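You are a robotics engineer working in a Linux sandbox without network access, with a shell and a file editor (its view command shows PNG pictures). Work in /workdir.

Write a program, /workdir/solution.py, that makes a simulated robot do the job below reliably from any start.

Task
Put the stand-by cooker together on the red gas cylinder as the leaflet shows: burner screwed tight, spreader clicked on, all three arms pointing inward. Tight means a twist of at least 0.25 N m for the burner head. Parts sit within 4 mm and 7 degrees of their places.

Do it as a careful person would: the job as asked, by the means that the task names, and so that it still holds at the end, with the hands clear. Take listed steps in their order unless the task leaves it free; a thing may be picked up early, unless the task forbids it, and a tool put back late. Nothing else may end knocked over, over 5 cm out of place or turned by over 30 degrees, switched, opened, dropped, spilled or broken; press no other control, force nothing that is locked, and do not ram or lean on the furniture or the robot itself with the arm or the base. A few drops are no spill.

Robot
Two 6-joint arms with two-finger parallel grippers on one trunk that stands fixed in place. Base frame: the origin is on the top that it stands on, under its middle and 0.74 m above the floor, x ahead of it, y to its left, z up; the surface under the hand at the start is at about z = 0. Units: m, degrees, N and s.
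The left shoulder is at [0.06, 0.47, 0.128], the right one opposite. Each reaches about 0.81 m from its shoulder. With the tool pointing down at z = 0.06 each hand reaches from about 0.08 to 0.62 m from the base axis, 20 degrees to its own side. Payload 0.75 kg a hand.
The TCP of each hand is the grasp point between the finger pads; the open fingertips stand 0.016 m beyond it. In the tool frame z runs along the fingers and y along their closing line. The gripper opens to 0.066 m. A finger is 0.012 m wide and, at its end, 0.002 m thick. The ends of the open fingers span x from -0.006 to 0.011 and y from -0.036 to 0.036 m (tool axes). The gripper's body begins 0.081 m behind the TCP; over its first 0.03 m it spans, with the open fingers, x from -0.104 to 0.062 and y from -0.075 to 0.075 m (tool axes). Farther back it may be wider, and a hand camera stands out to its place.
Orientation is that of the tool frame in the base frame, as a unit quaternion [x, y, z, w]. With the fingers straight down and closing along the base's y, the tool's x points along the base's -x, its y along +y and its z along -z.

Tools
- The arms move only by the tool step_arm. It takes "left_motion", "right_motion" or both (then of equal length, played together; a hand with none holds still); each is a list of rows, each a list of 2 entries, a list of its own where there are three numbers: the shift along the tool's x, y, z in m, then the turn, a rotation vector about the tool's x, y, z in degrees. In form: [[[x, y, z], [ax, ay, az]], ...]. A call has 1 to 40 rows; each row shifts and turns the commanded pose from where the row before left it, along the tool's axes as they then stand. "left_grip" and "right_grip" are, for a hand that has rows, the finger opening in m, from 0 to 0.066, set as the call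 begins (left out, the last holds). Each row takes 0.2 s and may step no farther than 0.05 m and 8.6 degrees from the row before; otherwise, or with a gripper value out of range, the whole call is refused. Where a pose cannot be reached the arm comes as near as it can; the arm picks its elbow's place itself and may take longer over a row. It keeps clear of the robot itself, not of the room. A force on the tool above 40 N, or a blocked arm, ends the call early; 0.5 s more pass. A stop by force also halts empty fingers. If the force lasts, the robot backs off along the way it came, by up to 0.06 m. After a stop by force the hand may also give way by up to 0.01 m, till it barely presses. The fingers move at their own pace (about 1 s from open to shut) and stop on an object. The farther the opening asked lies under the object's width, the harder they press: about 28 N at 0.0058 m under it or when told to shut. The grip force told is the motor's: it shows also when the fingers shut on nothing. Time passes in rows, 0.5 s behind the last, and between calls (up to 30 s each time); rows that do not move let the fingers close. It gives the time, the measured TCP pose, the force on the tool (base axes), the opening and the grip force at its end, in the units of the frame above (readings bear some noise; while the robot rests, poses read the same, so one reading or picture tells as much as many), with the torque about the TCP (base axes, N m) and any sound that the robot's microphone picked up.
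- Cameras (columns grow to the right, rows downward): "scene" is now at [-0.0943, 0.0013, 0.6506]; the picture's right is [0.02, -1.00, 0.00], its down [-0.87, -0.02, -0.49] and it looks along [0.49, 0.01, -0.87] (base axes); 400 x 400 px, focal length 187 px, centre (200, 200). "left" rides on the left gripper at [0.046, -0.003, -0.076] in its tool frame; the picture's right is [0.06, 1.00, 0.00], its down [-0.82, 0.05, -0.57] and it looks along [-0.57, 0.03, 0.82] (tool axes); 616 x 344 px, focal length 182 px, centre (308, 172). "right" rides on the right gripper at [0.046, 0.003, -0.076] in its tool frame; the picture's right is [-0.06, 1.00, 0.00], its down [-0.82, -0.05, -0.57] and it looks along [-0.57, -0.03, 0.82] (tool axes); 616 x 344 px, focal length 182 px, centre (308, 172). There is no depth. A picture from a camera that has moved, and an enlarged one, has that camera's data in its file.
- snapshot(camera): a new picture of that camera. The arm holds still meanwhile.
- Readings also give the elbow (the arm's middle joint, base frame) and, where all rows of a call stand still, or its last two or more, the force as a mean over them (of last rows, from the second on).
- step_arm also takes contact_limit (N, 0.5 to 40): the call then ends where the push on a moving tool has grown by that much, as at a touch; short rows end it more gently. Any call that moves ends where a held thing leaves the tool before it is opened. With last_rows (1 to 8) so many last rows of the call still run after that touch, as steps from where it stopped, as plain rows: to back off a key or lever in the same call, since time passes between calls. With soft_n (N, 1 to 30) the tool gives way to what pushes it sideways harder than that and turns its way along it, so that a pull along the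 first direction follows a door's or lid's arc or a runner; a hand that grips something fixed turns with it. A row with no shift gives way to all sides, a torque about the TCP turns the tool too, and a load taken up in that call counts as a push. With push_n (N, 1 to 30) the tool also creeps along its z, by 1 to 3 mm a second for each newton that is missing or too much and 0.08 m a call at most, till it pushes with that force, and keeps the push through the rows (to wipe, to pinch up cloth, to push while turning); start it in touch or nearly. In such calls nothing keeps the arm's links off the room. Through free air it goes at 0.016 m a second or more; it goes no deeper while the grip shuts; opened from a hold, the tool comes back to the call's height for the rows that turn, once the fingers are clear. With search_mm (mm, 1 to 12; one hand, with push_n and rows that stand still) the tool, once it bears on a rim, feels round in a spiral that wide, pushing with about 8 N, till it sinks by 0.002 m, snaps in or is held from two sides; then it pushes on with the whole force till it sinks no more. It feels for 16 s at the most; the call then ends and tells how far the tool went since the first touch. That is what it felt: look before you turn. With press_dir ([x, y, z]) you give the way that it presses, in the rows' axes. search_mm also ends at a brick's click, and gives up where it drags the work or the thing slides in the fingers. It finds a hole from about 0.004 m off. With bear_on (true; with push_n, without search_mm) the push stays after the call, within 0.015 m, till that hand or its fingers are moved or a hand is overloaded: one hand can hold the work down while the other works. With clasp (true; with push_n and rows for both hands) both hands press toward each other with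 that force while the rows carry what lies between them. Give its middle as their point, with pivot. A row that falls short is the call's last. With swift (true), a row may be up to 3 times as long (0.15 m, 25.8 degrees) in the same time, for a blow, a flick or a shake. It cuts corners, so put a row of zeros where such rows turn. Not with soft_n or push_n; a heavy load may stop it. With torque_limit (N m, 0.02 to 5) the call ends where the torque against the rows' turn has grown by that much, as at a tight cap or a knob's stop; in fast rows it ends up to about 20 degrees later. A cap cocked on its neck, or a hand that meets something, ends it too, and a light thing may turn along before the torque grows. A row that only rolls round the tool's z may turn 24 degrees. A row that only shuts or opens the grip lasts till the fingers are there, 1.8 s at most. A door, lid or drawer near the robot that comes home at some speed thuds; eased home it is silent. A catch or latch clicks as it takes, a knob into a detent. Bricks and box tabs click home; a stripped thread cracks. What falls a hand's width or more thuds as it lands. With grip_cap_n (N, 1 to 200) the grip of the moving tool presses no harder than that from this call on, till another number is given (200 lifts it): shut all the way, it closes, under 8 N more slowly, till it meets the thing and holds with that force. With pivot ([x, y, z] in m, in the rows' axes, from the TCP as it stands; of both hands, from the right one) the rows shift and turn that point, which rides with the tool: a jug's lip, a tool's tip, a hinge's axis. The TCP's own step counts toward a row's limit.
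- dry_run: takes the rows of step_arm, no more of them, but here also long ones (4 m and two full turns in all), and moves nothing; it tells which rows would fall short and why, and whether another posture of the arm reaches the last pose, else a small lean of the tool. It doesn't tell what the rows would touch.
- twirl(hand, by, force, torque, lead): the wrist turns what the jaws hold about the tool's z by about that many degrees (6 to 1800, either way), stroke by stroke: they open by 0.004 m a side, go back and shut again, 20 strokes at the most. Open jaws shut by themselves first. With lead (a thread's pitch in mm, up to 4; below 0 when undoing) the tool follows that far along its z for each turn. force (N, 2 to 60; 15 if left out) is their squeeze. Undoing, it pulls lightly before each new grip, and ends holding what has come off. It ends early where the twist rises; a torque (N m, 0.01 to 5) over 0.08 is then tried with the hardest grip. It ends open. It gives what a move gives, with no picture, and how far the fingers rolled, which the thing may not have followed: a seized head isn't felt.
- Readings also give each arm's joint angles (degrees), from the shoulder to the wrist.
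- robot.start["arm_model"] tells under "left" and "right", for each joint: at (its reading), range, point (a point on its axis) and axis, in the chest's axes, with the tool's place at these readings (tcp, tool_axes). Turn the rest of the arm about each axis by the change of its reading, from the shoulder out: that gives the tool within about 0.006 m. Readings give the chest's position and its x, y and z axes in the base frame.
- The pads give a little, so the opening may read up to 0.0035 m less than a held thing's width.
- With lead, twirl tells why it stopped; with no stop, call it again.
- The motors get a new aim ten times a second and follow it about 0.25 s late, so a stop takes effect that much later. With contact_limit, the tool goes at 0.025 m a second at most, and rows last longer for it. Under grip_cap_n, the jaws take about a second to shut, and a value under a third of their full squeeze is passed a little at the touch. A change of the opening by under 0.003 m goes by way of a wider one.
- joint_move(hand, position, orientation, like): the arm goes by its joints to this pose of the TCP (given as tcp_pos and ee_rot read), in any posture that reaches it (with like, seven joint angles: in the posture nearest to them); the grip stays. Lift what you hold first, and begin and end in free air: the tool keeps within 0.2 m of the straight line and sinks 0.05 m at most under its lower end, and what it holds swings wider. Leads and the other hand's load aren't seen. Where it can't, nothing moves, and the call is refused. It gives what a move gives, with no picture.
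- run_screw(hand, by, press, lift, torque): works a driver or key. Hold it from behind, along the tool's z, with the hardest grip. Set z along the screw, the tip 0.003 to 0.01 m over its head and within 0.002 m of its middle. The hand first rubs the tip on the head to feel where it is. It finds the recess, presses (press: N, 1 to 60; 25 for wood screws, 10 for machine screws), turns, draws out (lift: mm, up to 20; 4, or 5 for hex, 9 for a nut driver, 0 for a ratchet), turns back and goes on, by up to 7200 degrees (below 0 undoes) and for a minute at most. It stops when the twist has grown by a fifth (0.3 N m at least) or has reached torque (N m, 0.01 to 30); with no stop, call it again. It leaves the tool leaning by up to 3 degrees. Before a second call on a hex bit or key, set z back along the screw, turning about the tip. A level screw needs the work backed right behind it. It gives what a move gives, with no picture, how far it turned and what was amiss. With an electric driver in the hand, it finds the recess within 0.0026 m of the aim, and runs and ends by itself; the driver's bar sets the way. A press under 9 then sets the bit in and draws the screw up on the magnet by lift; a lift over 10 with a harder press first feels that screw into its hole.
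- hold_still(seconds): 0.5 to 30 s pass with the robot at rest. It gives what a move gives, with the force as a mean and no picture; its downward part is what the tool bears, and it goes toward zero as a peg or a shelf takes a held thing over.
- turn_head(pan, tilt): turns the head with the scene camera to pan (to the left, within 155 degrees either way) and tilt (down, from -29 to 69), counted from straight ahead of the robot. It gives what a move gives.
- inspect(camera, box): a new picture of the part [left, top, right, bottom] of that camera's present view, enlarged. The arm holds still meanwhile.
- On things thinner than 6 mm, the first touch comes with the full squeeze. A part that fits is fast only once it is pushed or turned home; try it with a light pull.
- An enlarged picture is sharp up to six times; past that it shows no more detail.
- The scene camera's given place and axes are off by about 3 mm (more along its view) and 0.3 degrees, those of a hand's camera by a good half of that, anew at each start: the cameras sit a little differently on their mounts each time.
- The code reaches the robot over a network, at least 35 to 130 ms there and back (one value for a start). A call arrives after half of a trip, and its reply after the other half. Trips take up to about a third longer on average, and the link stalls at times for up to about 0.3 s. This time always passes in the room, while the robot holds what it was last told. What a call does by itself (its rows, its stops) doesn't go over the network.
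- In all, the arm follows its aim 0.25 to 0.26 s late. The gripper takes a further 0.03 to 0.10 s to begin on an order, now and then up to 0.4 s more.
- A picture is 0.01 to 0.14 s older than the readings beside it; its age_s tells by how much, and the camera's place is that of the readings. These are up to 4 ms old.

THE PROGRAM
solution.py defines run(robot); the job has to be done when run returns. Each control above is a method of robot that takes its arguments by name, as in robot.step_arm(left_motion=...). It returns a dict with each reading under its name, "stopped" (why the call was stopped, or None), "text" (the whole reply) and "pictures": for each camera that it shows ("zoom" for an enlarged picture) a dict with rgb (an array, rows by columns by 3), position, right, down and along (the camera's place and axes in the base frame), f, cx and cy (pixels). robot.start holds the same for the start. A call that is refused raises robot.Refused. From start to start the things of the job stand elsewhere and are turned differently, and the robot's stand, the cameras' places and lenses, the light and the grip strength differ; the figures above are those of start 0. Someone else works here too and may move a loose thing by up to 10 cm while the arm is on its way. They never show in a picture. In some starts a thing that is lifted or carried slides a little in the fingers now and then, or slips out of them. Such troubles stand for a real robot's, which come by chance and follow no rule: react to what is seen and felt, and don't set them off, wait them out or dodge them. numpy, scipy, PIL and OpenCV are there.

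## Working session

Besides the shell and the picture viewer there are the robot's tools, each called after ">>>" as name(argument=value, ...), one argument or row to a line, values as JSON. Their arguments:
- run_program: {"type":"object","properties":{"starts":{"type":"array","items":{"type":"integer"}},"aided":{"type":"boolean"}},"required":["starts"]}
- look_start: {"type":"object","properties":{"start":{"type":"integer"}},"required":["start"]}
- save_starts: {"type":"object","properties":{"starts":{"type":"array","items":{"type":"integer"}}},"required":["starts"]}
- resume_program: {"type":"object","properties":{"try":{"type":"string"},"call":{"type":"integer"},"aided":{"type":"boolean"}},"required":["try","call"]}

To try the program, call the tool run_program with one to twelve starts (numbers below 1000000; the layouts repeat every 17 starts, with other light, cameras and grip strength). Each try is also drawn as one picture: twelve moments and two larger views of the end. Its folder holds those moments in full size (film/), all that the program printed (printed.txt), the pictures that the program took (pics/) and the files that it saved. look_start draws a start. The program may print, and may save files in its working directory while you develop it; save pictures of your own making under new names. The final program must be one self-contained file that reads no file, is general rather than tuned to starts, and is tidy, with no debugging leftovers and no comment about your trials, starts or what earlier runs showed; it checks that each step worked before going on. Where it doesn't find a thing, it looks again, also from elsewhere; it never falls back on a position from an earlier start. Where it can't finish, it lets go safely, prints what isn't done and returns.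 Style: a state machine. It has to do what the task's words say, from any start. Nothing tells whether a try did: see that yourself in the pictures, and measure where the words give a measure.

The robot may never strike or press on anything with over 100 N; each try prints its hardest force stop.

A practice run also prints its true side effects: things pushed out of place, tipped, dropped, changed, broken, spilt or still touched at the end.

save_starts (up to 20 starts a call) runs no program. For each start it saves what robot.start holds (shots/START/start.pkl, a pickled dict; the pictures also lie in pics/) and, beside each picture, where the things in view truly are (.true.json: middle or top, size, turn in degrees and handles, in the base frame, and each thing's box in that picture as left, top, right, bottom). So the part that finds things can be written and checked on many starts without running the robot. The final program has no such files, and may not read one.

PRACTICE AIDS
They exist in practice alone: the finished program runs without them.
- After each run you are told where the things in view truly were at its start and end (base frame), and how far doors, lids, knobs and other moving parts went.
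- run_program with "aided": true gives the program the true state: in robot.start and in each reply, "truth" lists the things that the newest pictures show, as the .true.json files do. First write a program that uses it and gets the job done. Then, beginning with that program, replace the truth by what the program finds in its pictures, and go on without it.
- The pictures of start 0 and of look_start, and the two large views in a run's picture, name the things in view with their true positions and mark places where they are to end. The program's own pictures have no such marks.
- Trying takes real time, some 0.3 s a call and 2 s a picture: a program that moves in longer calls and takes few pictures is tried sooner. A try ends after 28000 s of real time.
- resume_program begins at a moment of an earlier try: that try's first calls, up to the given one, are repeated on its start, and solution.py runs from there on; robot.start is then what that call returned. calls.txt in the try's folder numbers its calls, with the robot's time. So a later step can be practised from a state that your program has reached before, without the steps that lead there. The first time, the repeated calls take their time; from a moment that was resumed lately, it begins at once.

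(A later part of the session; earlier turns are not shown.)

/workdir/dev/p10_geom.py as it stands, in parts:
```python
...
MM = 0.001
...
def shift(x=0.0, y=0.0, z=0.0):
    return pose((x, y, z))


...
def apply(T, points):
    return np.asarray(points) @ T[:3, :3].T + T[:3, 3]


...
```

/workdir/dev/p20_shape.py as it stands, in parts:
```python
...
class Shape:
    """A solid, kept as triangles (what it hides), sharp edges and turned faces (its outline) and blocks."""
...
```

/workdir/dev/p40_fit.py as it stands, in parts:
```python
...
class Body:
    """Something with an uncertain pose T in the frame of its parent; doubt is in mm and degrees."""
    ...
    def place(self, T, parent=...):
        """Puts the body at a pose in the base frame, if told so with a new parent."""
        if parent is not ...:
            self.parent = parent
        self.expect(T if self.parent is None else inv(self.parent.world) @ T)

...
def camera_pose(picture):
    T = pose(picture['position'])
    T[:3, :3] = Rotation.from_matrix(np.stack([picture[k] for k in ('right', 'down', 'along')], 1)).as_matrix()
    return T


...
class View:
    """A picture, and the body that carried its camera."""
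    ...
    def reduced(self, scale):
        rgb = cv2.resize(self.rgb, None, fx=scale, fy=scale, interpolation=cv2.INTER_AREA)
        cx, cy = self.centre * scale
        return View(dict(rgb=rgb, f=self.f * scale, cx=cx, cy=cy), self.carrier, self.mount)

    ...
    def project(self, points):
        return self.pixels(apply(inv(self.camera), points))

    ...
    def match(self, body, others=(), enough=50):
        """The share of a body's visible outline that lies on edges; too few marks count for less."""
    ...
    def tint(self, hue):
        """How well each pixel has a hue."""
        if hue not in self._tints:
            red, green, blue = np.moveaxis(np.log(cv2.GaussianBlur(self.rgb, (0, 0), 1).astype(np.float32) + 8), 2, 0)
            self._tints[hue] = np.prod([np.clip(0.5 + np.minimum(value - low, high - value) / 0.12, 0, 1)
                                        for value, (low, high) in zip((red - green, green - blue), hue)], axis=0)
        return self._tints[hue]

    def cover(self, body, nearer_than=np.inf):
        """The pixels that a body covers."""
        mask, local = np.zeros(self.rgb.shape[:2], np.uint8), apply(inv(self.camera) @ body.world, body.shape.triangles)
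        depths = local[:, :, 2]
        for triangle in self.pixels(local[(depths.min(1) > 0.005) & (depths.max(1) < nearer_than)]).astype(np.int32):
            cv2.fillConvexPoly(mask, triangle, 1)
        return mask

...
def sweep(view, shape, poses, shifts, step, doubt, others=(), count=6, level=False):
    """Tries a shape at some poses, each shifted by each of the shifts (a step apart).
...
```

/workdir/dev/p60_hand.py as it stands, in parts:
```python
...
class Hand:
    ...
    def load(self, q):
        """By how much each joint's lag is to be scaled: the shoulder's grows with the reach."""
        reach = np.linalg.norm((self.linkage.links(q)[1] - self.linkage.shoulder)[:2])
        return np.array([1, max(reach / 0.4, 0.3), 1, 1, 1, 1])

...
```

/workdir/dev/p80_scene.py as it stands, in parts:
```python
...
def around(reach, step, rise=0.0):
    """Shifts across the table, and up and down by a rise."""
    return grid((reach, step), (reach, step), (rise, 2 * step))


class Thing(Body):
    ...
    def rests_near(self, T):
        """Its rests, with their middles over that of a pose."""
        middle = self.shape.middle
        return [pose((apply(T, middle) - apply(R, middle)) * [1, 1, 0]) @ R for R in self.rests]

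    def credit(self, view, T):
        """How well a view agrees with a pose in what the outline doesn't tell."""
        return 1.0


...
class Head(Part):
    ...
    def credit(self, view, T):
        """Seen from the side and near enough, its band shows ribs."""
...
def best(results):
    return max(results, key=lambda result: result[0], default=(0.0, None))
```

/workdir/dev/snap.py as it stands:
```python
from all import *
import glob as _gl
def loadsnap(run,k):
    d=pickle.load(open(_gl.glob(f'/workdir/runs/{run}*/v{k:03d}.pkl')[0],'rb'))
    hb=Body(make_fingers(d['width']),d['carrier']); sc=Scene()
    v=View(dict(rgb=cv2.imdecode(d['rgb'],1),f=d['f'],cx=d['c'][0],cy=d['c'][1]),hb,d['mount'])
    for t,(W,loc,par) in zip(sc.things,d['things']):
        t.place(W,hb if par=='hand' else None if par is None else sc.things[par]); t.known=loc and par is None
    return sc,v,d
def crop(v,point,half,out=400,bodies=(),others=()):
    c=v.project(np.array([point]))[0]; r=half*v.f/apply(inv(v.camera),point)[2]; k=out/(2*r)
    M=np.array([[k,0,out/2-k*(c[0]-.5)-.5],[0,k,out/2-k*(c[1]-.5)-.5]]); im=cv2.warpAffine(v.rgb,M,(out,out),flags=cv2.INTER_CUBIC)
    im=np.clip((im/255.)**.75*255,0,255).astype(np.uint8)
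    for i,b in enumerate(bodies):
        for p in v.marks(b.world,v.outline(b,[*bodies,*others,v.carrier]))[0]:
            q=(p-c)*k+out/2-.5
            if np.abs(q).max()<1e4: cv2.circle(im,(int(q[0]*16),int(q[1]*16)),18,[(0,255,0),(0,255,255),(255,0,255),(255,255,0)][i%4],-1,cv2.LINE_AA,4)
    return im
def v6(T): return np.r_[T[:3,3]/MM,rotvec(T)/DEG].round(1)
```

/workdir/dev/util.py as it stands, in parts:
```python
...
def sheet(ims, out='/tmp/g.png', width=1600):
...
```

```bash
cd /workdir/dev; cat > t_351.py <<'E'
from snap import *
ims=[]
for k in (118,148,181,211):
    p=load(f'/workdir/runs/044_start351/pics/{k}_zoom')
    v=View(p,Body(Shape(),np.eye(4)),camera_pose(p))
    h=Head(); h.place(shift(.41,-.152,0.0))
    res=sweep(v,h.shape,h.rests_near(shift(.41,-.152,0)),around(0.024,0.002,0.012),0.002,(3,h.sway),[],8)
    for l,b in res[:4]:
        ins=v.cover(b); t=v.tint(h.shape.hue)
        print(k,round(l,2),'match',round(v.match(b),2),'credit',round(h.credit(v,b.T),2),'within',round((t*ins).sum()/ins.sum(),2),(apply(b.T,h.shape.middle)/MM).round(),b.T[:3,2].round(2))
    b=res[0][1]
    ims+= [crop(v,apply(b.T,h.shape.middle),0.06,400,[b])]
    ims+= [cv2.cvtColor((v.tint(h.shape.hue)*255).astype(np.uint8),cv2.COLOR_GRAY2RGB)[:,130:480]]
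    px=v.project(apply(b.T,np.array([[0,0,.045]])))[0].astype(int); print(v.rgb[px[1]-20:px[1]+20,px[0]-20:px[0]+20].mean((0,1)))
sheet(ims,'/tmp/g.png',1620)
E
python3 t_351.py
```

```text
118 0.66 match 0.61 credit 1.25 within 0.97 [ 408. -149.   32.] [ 0.97  0.26 -0.04]
118 0.66 match 0.6 credit 1.25 within 0.97 [ 408. -149.   32.] [ 0.97  0.26 -0.04]
118 0.39 match 0.38 credit 1.0 within 0.81 [ 414. -135.   16.] [ 0.37 -0.93  0.05]
118 0.38 match 0.37 credit 0.65 within 0.81 [ 414. -135.   16.] [ 0.36 -0.93  0.04]
[51.7075 51.4162 48.9325]
148 0.38 match 0.36 credit 0.65 within 0.83 [ 408. -149.   27.] [ 0.95 -0.18  0.24]
148 0.37 match 0.35 credit 0.65 within 0.88 [ 404. -145.   21.] [ 0.97 -0.14  0.22]
148 0.35 match 0.34 credit 1.0 within 0.79 [ 406. -142.    8.] [ 0.89 -0.22  0.4 ]
148 0.34 match 0.34 credit 1.0 within 0.79 [ 406. -141.    8.] [ 0.88 -0.24  0.42]
[44.7819 44.2025 41.5031]
181 0.63 match 0.6 credit 1.25 within 0.75 [ 404. -150.   31.] [ 0.96  0.27 -0.05]
181 0.4 match 0.39 credit 1.25 within 0.72 [ 402. -150.   25.] [0.97 0.24 0.09]
181 0.35 match 0.37 credit 0.65 within 0.67 [ 403. -141.    5.] [ 0.11 -0.98  0.17]
181 0.34 match 0.36 credit 1.0 within 0.63 [ 419. -146.   36.] [-0.26 -0.01 -0.97]
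[56.4025 54.3963 50.02  ]
211 0.65 match 0.6 credit 1.25 within 0.96 [ 408. -149.   32.] [ 0.97  0.26 -0.04]
211 0.57 match 0.53 credit 1.25 within 0.97 [ 409. -148.   31.] [ 0.97  0.23 -0.01]
211 0.38 match 0.37 credit 1.0 within 0.81 [ 414. -134.   16.] [ 0.37 -0.93  0.04]
211 0.35 match 0.34 credit 0.65 within 0.82 [ 412. -136.   18.] [ 0.24 -0.97  0.04]
[49.6556 49.485  47.0037]
```

View /tmp/g.png

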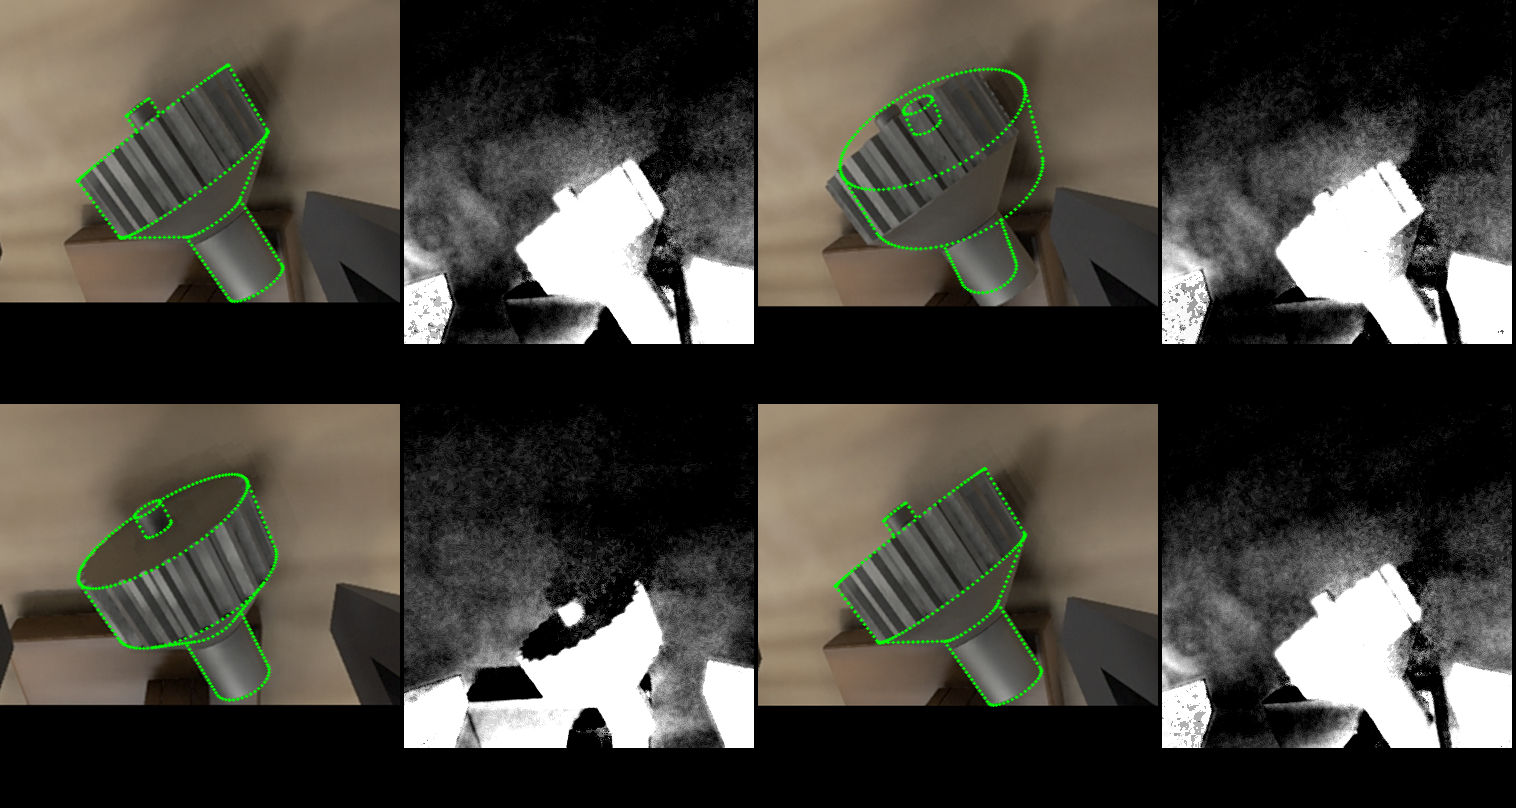

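```bash
cd /workdir; cat dev/build.sh; cat dev/xdrop.py; cat dev/lg.sh; echo 'Job.PATIENCE = 3' > dev/xpat.py; dev/build.sh dev/xlog.py dev/xpat.py; tail -3 solution.py
```

```text
#!/bin/bash
cd /workdir; python3 - "$@" <<'P'
import glob, re, sys, ast
s = ''.join(open(f).read().rstrip('\n') + '\n\n\n' for f in sorted(glob.glob('dev/p[0-9]*_*.py')) + sys.argv[1:])
s = re.sub(r'\n{4,}', '\n\n\n', s).rstrip('\n') + '\n'
ast.parse(s); open('solution.py', 'w').write(s)
P
# ======== dev only: lets parts fall on their way, to practise the recovery
import random as _random; random = _random.SystemRandom()
DROPS = {}
_first = random.choice(['wind shield', 'burner head', 'burner head', 'flame spreader', 'flame spreader'])
DROPS[_first] = 0
if _first == 'wind shield' or random.random() < 0.4: DROPS['flame spreader'] = 0
DROPS['pot support arm'] = random.choice([0, 1, 2])
ARMED = [None]
@patch(Job, 'carry')
def _(old, job):
    name = job.move.part.name
    if name in DROPS:
        if DROPS[name] == 0: ARMED[0] = random.uniform(0.1, 0.95); del DROPS[name]
        else: DROPS[name] -= 1
    return old(job)
@patch(Hand, 'play')
def _(old, h, aims, grip=None, **o):
    if ARMED[0] is None or len(aims) < 8 or not JOB[0].scene.held: return old(h, aims, grip, **o)
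    n = max(1, int(ARMED[0] * (len(aims) - 3))); ARMED[0] = None
    r = old(h, aims[:n], grip, **o)
    if r: return r
    log('!! DROP', JOB[0].move.part.name, v6(JOB[0].move.part.world))
    old(h, aims[n:n + 2], min(0.066, h.value('width') + 0.012)); old(h, [h.aim] * 2); old(h, [h.aim], 0)
    h.adrift = True
    return 'the held thing left the tool (practice)'
@patch(Job, 'choose')
def _(old, job):
    if job.trouble and not getattr(job.trouble, 'told', 0):
        try: job.trouble.told = 1
        except Exception: pass
        for t in LASTTRUTH.values(): log('  TRUTH', {k: np.round(v, 3).tolist() if k != 'name' else v for k, v in t.items() if k in ('name', 'centre', 'tilt', 'yaw')})
    return old(job)
LASTTRUTH = {}
_getattr = Counting.__getattr__
def _ga(self, n):
    f = _getattr(self, n)
    if n in ('start', 'Refused') or not callable(f): return f
    def g(**k):
        r = f(**k)
        if n == 'snapshot' and k.get('camera') == 'scene':
            LASTTRUTH.clear()
            for i, t in enumerate(r.get('truth', [])):
                if any(w in t['name'] for w in ('shield', 'head', 'spreader', 'support')): LASTTRUTH[i] = t
        return r
    return g
Counting.__getattr__ = _ga
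#!/bin/bash
# lg.sh RUN FROMCALL TOCALL [grep -v pattern]
awk -v a=$2 -v b=$3 '{ if (match($0,/#[0-9]+/)) n=substr($0,RSTART+1,RLENGTH-1)+0; if (n>=a && n<=b) print }' /workdir/runs/$1*/log.txt | grep -Ev "${4:-^ +J |sweep|spot}" | sed -E 's/ +/ /g; s/\[ /[/g; s/ \]/]/g' | cut -c1-${W:-170}


Job.PATIENCE = 3
```

>>> run_program(
  starts=[351],
)

```text
start 351: the program ran to its end; ended at 875 s after 436 calls; force stops 0; side effects: none; picture: runs/045_start351/film.png
truly, at the start (base frame, m): small gas cylinder middle [0.299, 0.106, 0.089], turned -89.0 degrees; wind shield middle [0.187, 0.292, 0.017], turned -147.0 degrees; pot support arm middle [0.255, -0.118, 0.073], turned -92.0 degrees; pot support arm middle [0.31, -0.12, 0.073], turned -92.0 degrees; pot support arm middle [0.365, -0.121, 0.073], turned -92.0 degrees; burner head middle [0.451, -0.051, 0.032], turned 121.0 degrees; flame spreader middle [0.448, 0.128, 0.006], turned -14.0 degrees; arm holder middle [0.31, -0.124, 0.026], turned -92.0 degrees; fresh quail egg middle [0.3, -0.255, 0.023], turned 139.0 degrees; fresh quail egg middle [0.25, -0.255, 0.023], turned 127.0 degrees; fresh quail egg middle [0.3, -0.305, 0.023], turned -177.0 degrees; fresh quail egg middle [0.25, -0.305, 0.023], turned 49.0 degrees; burner board middle [0.43, 0.252, 0.011], turned -90.0 degrees; pulp egg holder middle [0.275, -0.305, 0.007], turned -90.0 degrees; fresh quail egg middle [0.3, -0.355, 0.023], turned -147.0 degrees; fresh quail egg middle [0.25, -0.355, 0.023], turned 5.0 degrees
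truly, at the end (base frame, m): small gas cylinder middle [0.221, 0.093, 0.089], turned -90.0 degrees; wind shield middle [0.22, 0.093, 0.175], turned -164.0 degrees; pot support arm middle [0.275, 0.094, 0.185], turned 0.0 degrees; pot support arm middle [0.194, 0.046, 0.185], turned -120.0 degrees; pot support arm middle [0.193, 0.14, 0.185], turned 120.0 degrees; burner head middle [0.221, 0.093, 0.192], turned 98.0 degrees; flame spreader middle [0.221, 0.093, 0.223], turned -143.0 degrees; fresh quail egg middle [0.25, -0.355, 0.023], turned 5.0 degrees; fresh quail egg middle [0.3, -0.355, 0.023], turned -147.0 degrees; fresh quail egg middle [0.25, -0.305, 0.023], turned 49.0 degrees; egg rack base middle [0.34, -0.51, 0.016], turned -90.0 degrees; fresh quail egg middle [0.3, -0.305, 0.023], turned -177.0 degrees; pulp egg holder middle [0.275, -0.305, 0.007], turned -90.0 degrees; fresh quail egg middle [0.25, -0.255, 0.023], turned 127.0 degrees; fresh quail egg middle [0.3, -0.255, 0.023], turned 139.0 degrees; napkin middle [0.421, 0.456, 0.017], its own corners [[0.494, 0.546, 0.005], [0.332, 0.553, 0.005], [0.328, 0.358, 0.005], [0.52, 0.359, 0.031]], 43% lying open
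calibrate: the right hand could not be calibrated
The cooker is put together.
```

```bash
cd /workdir; cat dev/xres.py; sed -n 55,72p runs/044_start351/calls.txt; ls runs | tail -20; grep -n "^== \|^!!" runs/042_start401/log.txt | head -24;  grep -n "^== \|^!!" runs/042_start402/log.txt | head -24
```

```text
RESUME = lambda t: ('shield', 'head')[:1 + (t > 400)]
55 178.2 s step_arm
56 178.3 s inspect
57 178.4 s inspect
58 180.9 s step_arm
59 181.0 s inspect
60 181.1 s inspect
61 182.5 s step_arm
62 185.0 s step_arm
63 185.1 s inspect
64 188.0 s inspect
65 193.3 s step_arm
66 193.4 s inspect
67 195.8 s step_arm
68 198.7 s step_arm
69 203.7 s step_arm
70 204.8 s turn_head
71 204.9 s snapshot
72 205.0 s inspect
042_start407
042_start408
042_start409
042_start410
042_start411
043_start348
043_start349
044_start350
044_start351
044_start352
044_start353
044_start354
044_start355
044_start356
044_start357
044_start358
044_start359
044_start360
044_start361
045_start351
1:== survey #0 t=0 real=0
29:== calibrate #14 t=9 real=240
58:== choose #31 t=102 real=413
59:== pick #31 t=102 real=413 left wind shield grasp[ -55.    -0.    36.  -127.3  127.3    0. ] place[0. 0. 0. 0. 0. 0.]
74:== lift #40 t=137 real=442
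80:== carry #42 t=140 real=459
91:== mate #46 t=157 real=499 left wind shield grasp[ -55.    -0.    36.  -127.3  127.3    0. ] place[0. 0. 0. 0. 0. 0.]
121:== lower #64 t=177 real=530
130:== release #70 t=182 real=543
134:== check #72 t=186 real=546
140:== choose #74 t=186 real=567
141:== pick #74 t=186 real=569 left burner head grasp[ -0.9   0.   51.9   0.  170.    0. ] place[0. 0. 0. 0. 0. 0.]
146:!! pick Lost('the burner head is not where it was')
147:== recover #76 t=196 real=581
151:== survey #78 t=202 real=589
172:== calibrate #89 t=206 real=709
179:== choose #89 t=206 real=709
180:!! choose Setback('no hand can take the burner head')
181:== recover #89 t=206 real=711
182:== survey #89 t=206 real=711
196:== calibrate #98 t=206 real=790
203:== choose #98 t=206 real=790
204:!! choose Setback('no hand can take the burner head')
205:== recover #98 t=206 real=793
1:== survey #0 t=0 real=0
32:== calibrate #16 t=9 real=337
61:== choose #33 t=119 real=498
62:== pick #33 t=119 real=498 left wind shield grasp[ -55.    -0.    36.  -127.3  127.3    0. ] place[   0.    0.    0.   -0.   -0. -150.]
79:== lift #43 t=153 real=527
85:== carry #45 t=156 real=544
97:== mate #49 t=170 real=581 left wind shield grasp[ -55.    -0.    36.  -127.3  127.3    0. ] place[   0.    0.    0.   -0.   -0. -150.]
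135:== lower #71 t=195 real=622
140:== release #74 t=198 real=629
144:== check #76 t=202 real=632
150:== choose #78 t=202 real=659
151:== pick #78 t=202 real=661 left burner head grasp[ -2.5   0.   51.3   0.  150.    0. ] place[0. 0. 0. 0. 0. 0.]
165:== lift #86 t=221 real=684
171:== carry #88 t=224 real=696
173:!! DROP burner head [385.2   3.1 164.9   0.3   3.3 -38.8]
178:!! carry Setback('the left hand was stopped: the held thing left the tool (practice)')
179:== recover #92 t=231 real=705
183:== survey #94 t=235 real=708
208:== calibrate #108 t=240 real=904
215:== choose #108 t=240 real=904
216:!! choose Setback('no hand can take the burner head')
217:== recover #108 t=240 real=906
218:== survey #108 t=240 real=906
232:== calibrate #117 t=240 real=975
```

```bash
cd /workdir; echo 'Job.PATIENCE = 1' > dev/xpat.py; dev/build.sh dev/xlog.py dev/xres.py dev/xpat.py
```

```text
(no output)
```

>>> resume_program(
  try="044_start351",
  call=69,
)

```text
start 351: the program ran to its end; ended at 437 s after 79 calls; force stops 0; side effects: none; picture: runs/046_start351/film.png
truly, at the start (base frame, m): small gas cylinder middle [0.299, 0.106, 0.089], turned -89.0 degrees; wind shield middle [0.187, 0.292, 0.017], turned -147.0 degrees; pot support arm middle [0.255, -0.118, 0.073], turned -92.0 degrees; pot support arm middle [0.31, -0.12, 0.073], turned -92.0 degrees; pot support arm middle [0.365, -0.121, 0.073], turned -92.0 degrees; burner head middle [0.451, -0.051, 0.032], turned 121.0 degrees; flame spreader middle [0.448, 0.128, 0.006], turned -14.0 degrees; arm holder middle [0.31, -0.124, 0.026], turned -92.0 degrees; fresh quail egg middle [0.3, -0.255, 0.023], turned 139.0 degrees; fresh quail egg middle [0.25, -0.255, 0.023], turned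 127.0 degrees; fresh quail egg middle [0.3, -0.305, 0.023], turned -177.0 degrees; fresh quail egg middle [0.25, -0.305, 0.023], turned 49.0 degrees; burner board middle [0.43, 0.252, 0.011], turned -90.0 degrees; pulp egg holder middle [0.275, -0.305, 0.007], turned -90.0 degrees; fresh quail egg middle [0.3, -0.355, 0.023], turned -147.0 degrees; fresh quail egg middle [0.25, -0.355, 0.023], turned 5.0 degrees
truly, at the end (base frame, m): small gas cylinder middle [0.299, 0.106, 0.089], turned -89.0 degrees; wind shield middle [0.299, 0.105, 0.175], turned 7.0 degrees; pot support arm middle [0.255, -0.118, 0.073], turned -92.0 degrees; pot support arm middle [0.31, -0.12, 0.073], turned -92.0 degrees; pot support arm middle [0.365, -0.121, 0.073], turned -92.0 degrees; burner head middle [0.41, -0.152, 0.026], turned -69.0 degrees; flame spreader middle [0.448, 0.128, 0.006], turned -14.0 degrees; fresh quail egg middle [0.25, -0.355, 0.023], turned 5.0 degrees; fresh quail egg middle [0.3, -0.355, 0.023], turned -147.0 degrees; fresh quail egg middle [0.25, -0.305, 0.023], turned 49.0 degrees; egg rack base middle [0.34, -0.51, 0.016], turned -90.0 degrees; fresh quail egg middle [0.3, -0.305, 0.023], turned -177.0 degrees; pulp egg holder middle [0.275, -0.305, 0.007], turned -90.0 degrees; fresh quail egg middle [0.25, -0.255, 0.023], turned 127.0 degrees; fresh quail egg middle [0.3, -0.255, 0.023], turned 139.0 degrees; napkin middle [0.421, 0.456, 0.017], its own corners [[0.494, 0.546, 0.005], [0.332, 0.553, 0.005], [0.328, 0.358, 0.005], [0.52, 0.359, 0.031]], 43% lying open
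pick: the burner head is not where it was
pick: the burner head is not where it was
Not done: burner head on the stud, burner head screwed tight, flame spreader clicked on, arm 1 in its socket, arm 2 in its socket, arm 3 in its socket, last look at the cooker
```

```bash
cd /workdir; grep -v "^ *J \|   #" runs/046_start351/log.txt | cut -c1-200; ls runs/046_start351
```

```text
== survey #2 t=204 real=0
     sweep 11x2135 0.6s [(0.79, [552.0, 33.0, -0.0]), (0.77, [554.0, 34.0, -0.0]), (0.69, [546.0, 28.0, 0.0])]
     sweep 11x81 0.2s [(0.66, [560.0, 33.0, 0.0]), (0.59, [539.0, 37.0, 0.0]), (0.57, [553.0, 32.0, -0.0])]
  spot leaflet True [560.5  32.8   0.   -0.7   0.1  -4.6]
     sweep 24x19939 5.8s [(0.62, [306.0, 111.0, -5.0]), (0.61, [306.0, 111.0, -6.0]), (0.52, [304.0, 111.0, -3.0])]
     sweep 24x289 1.4s [(0.71, [303.0, 111.0, -3.0]), (0.71, [303.0, 111.0, -3.0]), (0.6, [303.0, 110.0, -3.0])]
  spot cylinder True [302.9 110.6  -2.9   0.6   0.1   0.8]
     sweep 9x1989 1.0s [(0.87, [429.0, 566.0, -0.0]), (0.87, [429.0, 567.0, -0.0]), (0.8, [427.0, 566.0, -0.0])]
     sweep 9x121 0.6s [(0.84, [425.0, 563.0, -0.0]), (0.82, [426.0, 563.0, -0.0]), (0.69, [425.0, 549.0, -0.0])]
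  spot tray True [425.2 562.7  -0.    0.7  -0.2   0.5]
     sweep 45x17039 6.0s [(0.73, [312.0, -136.0, 0.0]), (0.51, [370.0, -139.0, 0.0]), (0.47, [257.0, -134.0, -0.0])]
     sweep 45x289 2.0s [(0.77, [313.0, -137.0, -0.0]), (0.57, [314.0, -138.0, -0.0]), (0.47, [306.0, -135.0, -0.0])]
  spot arm holder True [ 312.6 -137.4   -0.     0.1   -0.4   88.3]
     sweep 104x25110 6.1s [(0.48, [558.0, 185.0, 2.0]), (0.44, [583.0, 187.0, 9.0]), (0.34, [577.0, 219.0, 62.0])]
     sweep 104x441 1.8s [(0.37, [561.0, 189.0, 2.0]), (0.36, [560.0, 186.0, 2.0]), (0.28, [541.0, 177.0, 25.0])]
     sweep 104x441 1.5s [(0.37, [603.0, 221.0, 11.0]), (0.36, [582.0, 186.0, 8.0]), (0.32, [589.0, 235.0, 18.0])]
     sweep 104x25110 7.3s [(0.72, [385.0, -163.0, 17.0]), (0.69, [472.0, -127.0, 15.0]), (0.68, [386.0, -125.0, 25.0])]
     sweep 104x441 1.7s [(0.61, [421.0, -147.0, 61.0]), (0.48, [460.0, -151.0, 11.0]), (0.48, [465.0, -142.0, 10.0])]
     sweep 104x441 1.9s [(0.36, [560.0, 189.0, 2.0]), (0.28, [548.0, 187.0, 10.0]), (0.27, [541.0, 177.0, 25.0])]
     sweep 104x441 1.6s [(0.33, [587.0, 264.0, 18.0]), (0.32, [577.0, 262.0, 18.0]), (0.26, [573.0, 272.0, 17.0])]
     sweep 104x441 1.6s [(0.22, [160.0, 453.0, 18.0]), (0.21, [161.0, 463.0, 17.0]), (0.2, [160.0, 447.0, 18.0])]
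     sweep 104x441 1.6s [(0.22, [161.0, 492.0, 18.0]), (0.21, [160.0, 487.0, 18.0]), (0.2, [161.0, 502.0, 17.0])]
     sweep 104x441 1.5s [(0.28, [561.0, 408.0, 25.0]), (0.2, [607.0, 376.0, 10.0]), (0.18, [571.0, 350.0, 11.0])]
     sweep 104x441 2.0s [(0.37, [581.0, 186.0, 9.0]), (0.36, [582.0, 186.0, 8.0]), (0.34, [572.0, 181.0, 18.0])]
     sweep 104x441 1.5s [(0.26, [278.0, -330.0, 9.0]), (0.26, [280.0, -330.0, 18.0]), (0.24, [257.0, -318.0, 62.0])]
     sweep 104x441 1.5s [(0.24, [492.0, -269.0, 25.0]), (0.23, [420.0, -262.0, 25.0]), (0.23, [437.0, -245.0, 63.0])]
     sweep 104x441 1.5s [(0.29, [222.0, -242.0, 9.0]), (0.27, [232.0, -243.0, 62.0]), (0.24, [276.0, -282.0, 10.0])]
     sweep 104x441 1.5s [(0.24, [277.0, -283.0, 10.0]), (0.22, [291.0, -288.0, 17.0]), (0.22, [283.0, -274.0, 13.0])]
  spot burner head True [ 465.5 -141.7   10.2   93.8    0.4 -153.4]
     sweep 2x44204 1.7s [(0.22, [575.0, 271.0, 4.0]), (0.22, [647.0, 285.0, 4.0]), (0.22, [474.0, 274.0, 4.0])]
     sweep 2x44204 1.8s [(0.25, [443.0, -287.0, 4.0]), (0.23, [452.0, -288.0, 14.0]), (0.23, [456.0, -194.0, 14.0])]
  spot flame spreader False [0. 0. 0. 0. 0. 0.]
== calibrate #27 t=209 real=92
   orient 0.68 [ 2.7 -2.4  6.7  1.6  2.3 -6.9] v001
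   orient 0.69 [ 1.3  3.8 -0.7  0.1 -0.5  0.2] v002
   orient 0.63 [-1.7  2.4 -0.8  0.9  0.2 -0.2] v003
   orient 0.68 [2.5 2.9 0.3 0.6 0.1 0.2] v004
  calibrated right 2.2 [ 0.6  0.5 -0.1 -3.2 -1.7 -5.   0.8 -0.1 -2.5 -6.9  3.6 -0.4] mount [-0.1  0.3  0.9 -0.1  0.   0.2]
   orient 0.49 [ 1.4 -7.2 -5.9  2.8 -0.1  1.1] v005
   orient 0.62 [ 3.4  3.2 -1.9  0.6  0.   0.3] v006
   orient 0.56 [-2.1  0.3  2.3  0.3  0.2  0.8] v007
   orient 0.57 [ 0.1 -1.1  1.  -0.2  0.4  0.5] v008
  calibrated left 2.4 [ 0.6  0.1 -0.2 -2.4  1.5 -2.   0.6  0.4 -2.9  5.1  0.6  0.7] mount [-1.  -1.   1.3  0.  -0.  -0.1]
== choose #44 t=324 real=158
== pick #44 t=324 real=159 right burner head grasp[ -4.3   0.   49.5   0.  120.    0. ] place[ 0.  0.  0.  0.  0. 40.]
     sweep 105x2205 2.0s [(0.34, [414.0, -116.0, 34.0]), (0.33, [412.0, -107.0, 20.0]), (0.33, [415.0, -112.0, 12.0])]
  sight burner head [ 465.5 -141.7   10.2   93.8    0.4 -153.4] moved [0. 0. 0.] v009
!! pick Lost('the burner head is not where it was')
== recover #47 t=351 real=172
== survey #49 t=357 real=174
     sweep 11x81 0.4s [(0.68, [560.0, 41.0, 0.0]), (0.67, [561.0, 32.0, 0.0]), (0.57, [553.0, 32.0, -0.0])]
  spot leaflet True [560.4  40.9   0.   -0.6  -0.3  -4.5]
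     sweep 24x289 1.6s [(0.71, [303.0, 111.0, -3.0]), (0.71, [303.0, 111.0, -3.0]), (0.6, [304.0, 110.0, -4.0])]
  spot cylinder True [303.1 110.6  -3.1   0.5   0.    0.7]
     sweep 9x121 0.7s [(0.82, [426.0, 563.0, -0.0]), (0.74, [425.0, 570.0, -0.0]), (0.67, [426.0, 549.0, -0.0])]
  spot tray True [425.5 562.6  -0.    0.8   0.1   0.6]
     sweep 45x289 1.9s [(0.77, [313.0, -137.0, -0.0]), (0.51, [314.0, -138.0, 0.0]), (0.48, [306.0, -135.0, 0.0])]
  spot arm holder True [ 312.7 -137.5   -0.     0.1   -0.4   88.3]
     sweep 1x575 0.7s [(0.28, [302.0, 110.0, 164.0]), (0.27, [298.0, 109.0, 169.0]), (0.27, [300.0, 110.0, 167.0])]
  JUMP burner head stay 0.18 to 0.28
  fathom 0.28 [  1.2   1.5 163.7   0.8   1.6   0. ] v010
  recall burner head False
     sweep 104x25034 7.6s [(0.48, [558.0, 185.0, 2.0]), (0.48, [583.0, 187.0, 9.0]), (0.36, [577.0, 219.0, 62.0])]
     sweep 104x441 1.3s [(0.36, [560.0, 189.0, 2.0]), (0.35, [575.0, 185.0, 62.0]), (0.28, [547.0, 187.0, 11.0])]
     sweep 104x441 2.0s [(0.4, [592.0, 235.0, 18.0]), (0.37, [603.0, 221.0, 11.0]), (0.34, [580.0, 186.0, 10.0])]
     sweep 104x25034 9.1s [(0.73, [385.0, -163.0, 17.0]), (0.71, [472.0, -127.0, 16.0]), (0.69, [385.0, -125.0, 25.0])]
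     sweep 104x441 1.7s [(0.61, [421.0, -147.0, 61.0]), (0.48, [467.0, -144.0, 12.0]), (0.47, [460.0, -152.0, 11.0])]
     sweep 104x441 1.9s [(0.38, [559.0, 190.0, 2.0]), (0.27, [544.0, 186.0, 11.0]), (0.26, [539.0, 176.0, 17.0])]
     sweep 104x441 1.8s [(0.27, [561.0, 409.0, 25.0]), (0.21, [572.0, 344.0, 17.0]), (0.2, [609.0, 377.0, 10.0])]
     sweep 104x441 1.6s [(0.32, [578.0, 263.0, 18.0]), (0.28, [621.0, 229.0, 25.0]), (0.27, [573.0, 272.0, 17.0])]
     sweep 104x441 1.4s [(0.21, [160.0, 492.0, 18.0]), (0.21, [160.0, 487.0, 18.0]), (0.2, [161.0, 502.0, 17.0])]
     sweep 104x441 1.6s [(0.22, [160.0, 453.0, 18.0]), (0.21, [161.0, 463.0, 17.0]), (0.2, [160.0, 447.0, 18.0])]
     sweep 104x441 2.0s [(0.21, [657.0, 376.0, 10.0]), (0.2, [685.0, 373.0, 8.0]), (0.2, [690.0, 376.0, 9.0])]
     sweep 104x441 1.4s [(0.55, [386.0, -125.0, 25.0]), (0.45, [384.0, -131.0, 25.0]), (0.44, [408.0, -135.0, 2.0])]
     sweep 104x441 1.6s [(0.28, [432.0, -285.0, 9.0]), (0.26, [433.0, -271.0, 10.0]), (0.24, [482.0, -261.0, 8.0])]
     sweep 104x441 1.4s [(0.28, [431.0, -285.0, 9.0]), (0.24, [437.0, -342.0, 6.0]), (0.23, [432.0, -284.0, 9.0])]
     sweep 104x441 1.4s [(0.4, [582.0, 187.0, 8.0]), (0.37, [578.0, 189.0, 17.0]), (0.36, [572.0, 181.0, 18.0])]
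     sweep 104x441 1.7s [(0.27, [288.0, -262.0, 10.0]), (0.26, [273.0, -284.0, 12.0]), (0.24, [300.0, -283.0, 25.0])]
     sweep 104x441 1.6s [(0.28, [278.0, -329.0, 10.0]), (0.26, [280.0, -329.0, 18.0]), (0.24, [283.0, -325.0, 14.0])]
  spot burner head True [ 467.3 -143.6   11.8  -93.9   -2.   147.6]
     sweep 2x44037 1.7s [(0.22, [480.0, 276.0, 14.0]), (0.22, [576.0, 271.0, 4.0]), (0.2, [476.0, 273.0, 4.0])]
     sweep 2x44037 1.7s [(0.24, [443.0, -287.0, 4.0]), (0.24, [252.0, -307.0, 14.0]), (0.24, [452.0, -288.0, 14.0])]
  spot flame spreader False [0. 0. 0. 0. 0. 0.]
== calibrate #74 t=363 real=257
== choose #74 t=363 real=257
== pick #74 t=363 real=258 right burner head grasp[ -4.3   0.   49.5   0.  120.    0. ] place[ 0.  0.  0.  0.  0. 90.]
     sweep 105x2205 1.3s [(0.26, [431.0, -175.0, 19.0]), (0.26, [418.0, -175.0, 14.0]), (0.24, [422.0, -178.0, 24.0])]
  sight burner head [ 467.3 -143.6   11.8  -93.9   -2.   147.6] moved [0. 0. 0.] v011
!! pick Lost('the burner head is not where it was')
== give_up #76 t=426 real=264
== recover #76 t=426 real=264
END ['burner head on the stud', 'burner head screwed tight', 'flame spreader clicked on', 'arm 1 in its socket', 'arm 2 in its socket', 'arm 3 in its socket', 'last look at the cooker'] {'burner head 
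calls.txt
film
film.png
log.txt
pics
printed.txt
solution.py
v001_orient.jpg
v002_orient.jpg
v003_orient.jpg
v004_orient.jpg
v005_orient.jpg
v006_orient.jpg
v007_orient.jpg
v008_orient.jpg
v009.pkl
v009_sight_burnerhead.jpg
v010.pkl
v010_fathom.jpg
v011.pkl
v011_sight_burnerhead.jpg
```

```bash
cd /workdir/dev; cat t_plan.py; cat t_drop.py | head -50; cat ed.py; sed -n 1,60p p20_shape.py
```

```text
from all import *
from t_reach import truth
import time, types, glob as _g
def mkscene(n):
    T=truth(n); sc=Scene()
    c=T['small gas cylinder'][0]; sc.cylinder.expect(shift(*c['centre'][:2])@turn('z',c['yaw']+90))
    ho=T['arm holder'][0]; sc.holder.expect(shift(*ho['centre'][:2])@turn('z',ho['yaw']+180)@shift(-0.014))
    d=pickle.load(open(_g.glob(f'/workdir/runs/*_start{170+n}/data.pkl')[0],'rb')); cam=types.SimpleNamespace(body=Body(Shape(),np.eye(4)))
    cam.whole=View(d['whole'],cam.body,camera_pose(d['whole'])); cam.view=lambda p:cam.whole; ok=sc.spot(sc.leaflet,cam,[cam.whole]); print('  leaflet',ok,sc.leaflet.T[:2,3],heading(sc.leaflet.T[:3,0]).round())
    sc.spot(sc.tray,cam,[cam.whole])
    for name,p in(('wind shield',sc.shield),('burner head',sc.head),('flame spreader',sc.spreader)):
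        t=T[name][0]
        p.expect(shift(*t['centre'][:2],t['foot_top_z'][0]))
        if p is sc.head and t['tilt']>40: p.expect(shift(*t['centre'][:2],0.024)@turn('z',{2:60,3:80}[n])@turn('y',78)@shift(z=-.0315))
    for t in sc.things[:6]: t.known=True
    return sc
def desc(h,T): 
    q=h.joints_for(T); return f"e{q[2]:.0f} r{q[3]:.0f} p{q[4]:.0f}"
if __name__=='__main__':
  for n in map(int,sys.argv[1:]):
    robot=types.SimpleNamespace(start=start(n)); hands=[Hand(robot,h) for h in('left','right')]
    sc=mkscene(n); P=Planner(sc,hands); o=[]; t0=time.time()
    def lean(G): return f"{angle(G[:3,2],-UP)*np.sign(G[2,0]*-1):.0f}"
    for k in range(9):
        part=[p for p in (sc.shield,sc.head,sc.spreader,*sc.arms) if p not in sc.mounted][:1]
        if not part: break
        part=part[0]
        try: m=P.arm_move() if isinstance(part,Arm) else P.move(part)
        except Setback as e: o.append(str(e)); 
        else:
            part=m.part
            if m.place is None: o.append('RELAY L'+lean(m.grasp)); m=m._replace(place=np.eye(4))
            kind='FEW'[int(round(-heading(m.grasp[:3,1])/90+1))%3] if isinstance(part,Arm) else part.name.split()[1][:2]
            src=sc.arms.index(part) if isinstance(part,Arm) else ''
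            o.append(f"{m.hand.name[0]}{kind}{src}{'*' if part in sc.mounted else ''}>{round(heading(m.place[:3,3])/120)%3 if isinstance(part,Arm) else ''} L{lean(m.grasp)} [{desc(m.hand,part.world@m.spin@m.grasp)}>{desc(m.hand,sc.cylinder.T@m.place@shift(z=part.entry)@m.grasp)}]")
            part.place(sc.cylinder.T@m.place@shift(z=part.seat),sc.cylinder)
        if part not in sc.mounted: sc.mounted.append(part)
        if part is sc.head:
            h,G,a,b=P.stroke(); o.append(f"TURN {h.name[0]} L{lean(G)} {a-b} {desc(h,sc.cylinder.T@shift(z=.163)@turn('z',a)@G)}")
    print(n,' '.join(o),f'{time.time()-t0:.0f}s',flush=True)
from t_plan import *
from snap import v6
rng=np.random.default_rng(int(sys.argv[1])); kind=sys.argv[3]
def lean(G): return round(angle(G[:3,2],-UP))
for it in range(int(sys.argv[2])):
    n=rng.integers(17)
    robot=types.SimpleNamespace(start=start(n)); hands=[Hand(robot,h) for h in('left','right')]
    sc=mkscene(n); P=Planner(sc,hands); C=sc.cylinder.T
    for p in (sc.shield,sc.head,sc.spreader)[:{'arm':3,'spr':2}.get(kind,1)]: p.place(C@shift(z=p.seat),sc.cylinder); sc.mounted.append(p)
    if kind=='arm':
        k=rng.integers(3)
        for a,S in list(zip(sc.arms,rng.permutation(3)))[:k]: a.place(C@SOCKETS[S]@shift(z=a.seat),sc.cylinder); sc.mounted.append(a)
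        part=sc.arms[k]
    else: part=sc.spreader if kind=='spr' else sc.head
    sc.lose(part)
    while 1:
        a=rng.uniform(0,6.28); p=C[:3,3]+rng.uniform(.11,.22)*np.array([np.cos(a),np.sin(a),0])
        T=part.rests[rng.integers({'spr':1,'inv':31}.get(kind,0),len(part.rests))]; T=pose(p)@T
        if sc.room(floor=-1).clearance(np.pad(apply(T,part.shape.skin),((0,0),(0,1)))[None])[0]>0.001 and p[0]>0.06: break
    part.place(T,None); part.known=True; o=[f'L{n} p{p[:2].round(2)} r{np.linalg.norm(p-C[:3,3]):.2f} k{len(sc.mounted)-3}']; t0=time.time()
    for step in range(7):
        if all(p in sc.mounted for p in ([part] if kind!='arm' else sc.arms)): o.append('OK'); break
        try: m=P.arm_move() if kind=='arm' else P.move(part)
        except Setback as e: o.append('FAIL '+str(e)); break
        q=m.part; tag=f"{m.hand.name[0]}{'*' if q.parent is None else ''}L{lean(m.grasp)}"
        if m.place is None:
            q.place(m.hand.pose@inv(m.grasp),m.hand.body); q.T=inv(m.grasp)
            try: tool=P.laying(m.hand,q)
            except Setback as e: o.append('FAIL '+str(e)); break
            R=q.settled(tool@q.T); o.append(tag+f'>lay{tool[:3,3].round(2)}L{lean(tool)}off{gap(R,tool@q.T)[1]:.0f}up{R[2,2]:.1f} '+desc(m.hand,tool)); q.place(R,None)
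        else:
            q.place(C@m.place@shift(z=q.seat),sc.cylinder); o.append(tag+f'>{round(heading(m.place[:3,3])/120)%3}')
            if q not in sc.mounted: sc.mounted.append(q)
    print(' '.join(o),f'{time.time()-t0:.0f}s',flush=True)
def ed(f,*pairs):
    s=open('/workdir/dev/'+f).read()
    for a,b in zip(pairs[::2],pairs[1::2]):
        assert s.count(a)==1,(s.count(a),a)
        s=s.replace(a,b)
    open('/workdir/dev/'+f,'w').write(s)
def cut(f,a,b,new):
    s=open('/workdir/dev/'+f).read(); assert s.count(a)==1,(s.count(a),a)
    i=s.index(a); j=s.index(b,i+len(a)) if b else len(s)
    open('/workdir/dev/'+f,'w').write(s[:i]+new+s[j:])
# ---------------------------------------------------------------------------- shapes

# The way in which the colour changes on stepping from the background onto a part.
ANY, RED, DARK, BRASS, GREY = (0, 0, 0), (0.8, -0.5, -0.3), (-0.6, -0.6, -0.6), (0.3, 0.4, -0.85), (-0.85, -0.1, 0.5)
# Hues, as the ranges of log(red / green) and log(green / blue).
GREY_HUE, BRASS_HUE = ((-0.2, 0.25), (-0.15, 0.19)), ((0.0, 0.5), (0.45, 2.0))


class Shape:
    """A solid, kept as triangles (what it hides), sharp edges and turned faces (its outline) and blocks."""

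    def __init__(self, hue=None):
        self.hue = hue
        self.triangles = np.zeros((0, 3, 3))
        self.edges = np.zeros((0, 17))  # point, tangent, two face normals, tone, convex, weight
        self.turned = []
        self.blocks = []

    def block(self, z0, z1, a=0.0, b=0.0, r=0.0, T=np.eye(4), wall=np.inf):
        """Adds room (mm) to keep out of: a box of half sides a and b, grown by r round its z; solid, or just a wall."""
        self.blocks.append((T @ shift(z=(z0 + z1) / 2 * MM), np.array([a, b, (z1 - z0) / 2]) * MM, r * MM, wall * MM))
        return self

    @property
    def corners(self):
        return self.triangles.reshape(-1, 3)

    @property
    def middle(self):
        return (self.corners.min(0) + self.corners.max(0)) / 2

    @property
    def skin(self):
        """Points spread over the solid's edges."""
        return self.edges[np.unique(np.round(self.edges[:, :3] / 0.012), axis=0, return_index=True)[1], :3]

    def add(self, other, T):
        """Adds another shape at a pose."""
        self.triangles = np.vstack([self.triangles, apply(T, other.triangles)])
        e = other.edges
        self._add_edges(T, e[:, :3], e[:, 3:6], e[:, 6:9], e[:, 9:12], e[:, 12:15], e[:, 15:16], e[:, 16:])
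        self.turned += [(T @ place, *rest) for place, *rest in other.turned]
        self.blocks += [(T @ place, *rest) for place, *rest in other.blocks]
        return self

    def _add_edges(self, T, points, tangents, n1, n2, tone, convex, weight):
        R, rows = T[:3, :3].T, np.ones((len(points), 1))
        self.edges = np.vstack([self.edges, np.hstack([
            apply(T, points), rows * tangents @ R, rows * n1 @ R, rows * n2 @ R,
            rows * tone, rows * convex, rows * weight])])

    def _add_line(self, T, a, b, n1, n2, tone, convex, weight, step):
        count = max(1, round(np.linalg.norm(b - a) / (step * MM)))
        s = (np.arange(count)[:, None] + 1) / (count + 1)
        self._add_edges(T, a + s * (b - a), unit(b - a), n1, n2, tone, convex, weight)

    def _add_quads(self, T, a, b, c, d):
        quads = apply(T, np.stack([a, b, c, d], -2).reshape(-1, 4, 3))
        self.triangles = np.vstack([self.triangles, quads[:, [0, 1, 2]], quads[:, [0, 2, 3]]])
```

```bash
cd /workdir; grep -h "burner head middle" -o -r runs/04[0-4]*/printed.txt | head -1; grep -l "head is not where" runs/0[34]*/printed.txt | tr '\n' ' '; echo; cat runs/03[89]*/printed.txt runs/04[0134]*/printed.txt | sort | uniq -c | sort -rn | head -30
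```

```text
runs/030_start216/printed.txt runs/031_start224/printed.txt runs/031_start235/printed.txt runs/032_start224/printed.txt runs/035_start224/printed.txt runs/035_start262/printed.txt runs/035_start267/printed.txt runs/037_start278/printed.txt runs/038_start302/printed.txt runs/039_start315/printed.txt runs/040_start335/printed.txt runs/042_start401/printed.txt runs/042_start407/printed.txt runs/042_start408/printed.txt runs/044_start350/printed.txt runs/044_start351/printed.txt runs/044_start357/printed.txt runs/046_start351/printed.txt 
     61 The cooker is put together.
     15 pick: the burner head is not where it was
      5 pick: the wind shield is not where it was
      5 lift: the pot support arm slid in the fingers
      4 lift: the holder came up with the arm
      4 calibrate: the right hand could not be calibrated
      3 lay: the burner head has to be taken anew
      1 screw: the burner head is not where it was
      1 pick: the flame spreader is not where it was
      1 pick: the burner head lies otherwise than planned for
      1 lower: the pot support arm sticks on its way down
      1 lift: the left hand was stopped: stopped in row 9 (left hand): the held thing left the tool; the commanded pose is now the measured one
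      1 lift: the left hand was stopped: stopped in row 12 (left hand): the held thing left the tool; the commanded pose is now the measured one
      1 carry: the left hand was stopped: stopped in row 9 (left hand): the held thing left the tool; the commanded pose is now the measured one
      1 Not done: burner head on the stud, burner head screwed tight, flame spreader clicked on, arm 1 in its socket, arm 2 in its socket, arm 3 in its socket, last look at the cooker
```

```bash
cd /workdir/dev; mkdir -p old/r044 && cp p*_*.py old/r044/; cat > t_351.py <<'E'
from snap import *
import time,glob,json
fs=[f for f in sorted(glob.glob('/workdir/runs/044_start351/pics/*_zoom.json')) if int(f.split('/')[-1][:3])>110 and json.load(open(f))['position'][2]<0.4]
V=[]
for f in fs:
    p=load(f[:-5]); V.append((f[-13:-10],View(p,Body(Shape(),np.eye(4)),camera_pose(p))))
for k in (9,11): V.append((f'v{k}',loadsnap('046',k)[1]))
h=Head()
for name,v in V:
    o=[]
    for reach,step,rise,count in ((0.02,0.002,0.008,8),(0.06,0.003,0.006,8),(0.06,0.003,0.006,24),(0.102,0.004,0.008,24)):
        t=time.time(); c=shift(.41 if reach<.03 else .437,-.14,0)
        res=sweep(v,h.shape,h.rests_near(c),around(reach,step,rise),step,(3,h.sway),[v.carrier],count)
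        l,b=best((l*h.credit(v,b.T),b) for l,b in res)
        o.append(f"{l:.2f} {'ok ' if b.T[0,2]>.9 and abs(b.T[1,2]-.27)<.15 else 'BAD'} {time.time()-t:.0f}s")
    print(name,' | '.join(o),flush=True)
E
python3 t_351.py
```

```text
118 0.82 ok  1s | 0.28 BAD 1s | 0.29 BAD 1s | 0.32 BAD 2s
148 0.82 ok  1s | 0.27 BAD 2s | 0.45 BAD 2s | 0.41 ok  2s
181 0.79 ok  1s | 0.39 BAD 1s | 0.77 ok  2s | 0.67 ok  3s
211 0.82 ok  1s | 0.26 BAD 1s | 0.38 BAD 2s | 0.32 BAD 2s
243 0.53 ok  1s | 0.74 ok  1s | 0.74 ok  2s | 0.72 ok  3s
274 0.81 ok  1s | 0.31 ok  2s | 0.36 ok  2s | 0.30 BAD 2s
304 0.79 ok  1s | 0.43 BAD 2s | 0.78 ok  2s | 0.71 ok  2s
332 0.73 ok  1s | 0.34 ok  1s | 0.35 BAD 1s | 0.33 ok  2s
361 0.66 ok  1s | 0.41 BAD 1s | 0.75 ok  2s | 0.72 ok  2s
391 0.84 ok  1s | 0.29 ok  1s | 0.37 BAD 1s | 0.35 BAD 2s
v9 0.87 ok  1s | 0.23 BAD 1s | 0.31 BAD 2s | 0.26 BAD 2s
v11 0.66 ok  1s | 0.22 BAD 1s | 0.25 BAD 2s | 0.27 BAD 2s
```

```bash
cd /workdir/dev; cat > t_351.py <<'E'
from snap import *
import time,glob,json
fs=[f for f in sorted(glob.glob('/workdir/runs/044_start351/pics/*_zoom.json')) if int(f.split('/')[-1][:3])>110 and json.load(open(f))['position'][2]<0.4]
V=[]
for f in fs:
    p=load(f[:-5]); V.append((f[-13:-10],View(p,Body(Shape(),np.eye(4)),camera_pose(p))))
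for k in (9,11): V.append((f'v{k}',loadsnap('046',k)[1]))
h=Head()
for name,v in V:
    o=[]
    for vv in (v,v.reduced(.65)):
        t=time.time(); c=shift(.437,-.13,0)
        res=[r for off in around(.04,.04) for r in sweep(vv,h.shape,h.rests_near(c),off+around(.02,.002,.008),.002,(3,h.sway),[v.carrier],8)]
        res=[(l*h.credit(vv,b.T),b) for l,b in res]
        l,b=best(res); ok=lambda b: b.T[0,2]>.9 and abs(b.T[1,2]-.27)<.15
        far=[l for l,b in res if np.linalg.norm(apply(b.T,h.shape.middle)[:2]-[.408,-.15])>.03]
        o.append(f"{l:.2f} {'ok ' if ok(b) else 'BAD'} wrong {max(l for l,b in res if not ok(b)):.2f} far {max(far):.2f} {time.time()-t:.0f}s")
    print(name,' | '.join(o),flush=True)
E
python3 t_351.py
```

```text
118 0.82 ok  wrong 0.32 far 0.26 7s | 0.70 ok  wrong 0.33 far 0.27 7s
148 0.82 ok  wrong 0.34 far 0.24 7s | 0.80 ok  wrong 0.34 far 0.26 6s
181 0.78 ok  wrong 0.49 far 0.24 7s | 0.76 ok  wrong 0.42 far 0.27 6s
211 0.82 ok  wrong 0.38 far 0.25 7s | 0.72 ok  wrong 0.39 far 0.28 7s
243 0.72 ok  wrong 0.40 far 0.26 6s | 0.73 ok  wrong 0.40 far 0.27 6s
274 0.81 ok  wrong 0.34 far 0.26 6s | 0.75 ok  wrong 0.40 far 0.32 6s
304 0.80 ok  wrong 0.43 far 0.23 7s | 0.76 ok  wrong 0.45 far 0.26 6s
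332 0.36 ok  wrong 0.32 far 0.27 7s | 0.39 ok  wrong 0.38 far 0.28 6s
361 0.79 ok  wrong 0.41 far 0.26 6s | 0.74 ok  wrong 0.42 far 0.26 6s
391 0.85 ok  wrong 0.39 far 0.27 6s | 0.79 ok  wrong 0.36 far 0.28 7s
v9 0.85 ok  wrong 0.51 far 0.25 7s | 0.80 ok  wrong 0.47 far 0.23 7s
v11 0.64 ok  wrong 0.30 far 0.19 7s | 0.72 ok  wrong 0.47 far 0.21 8s
```

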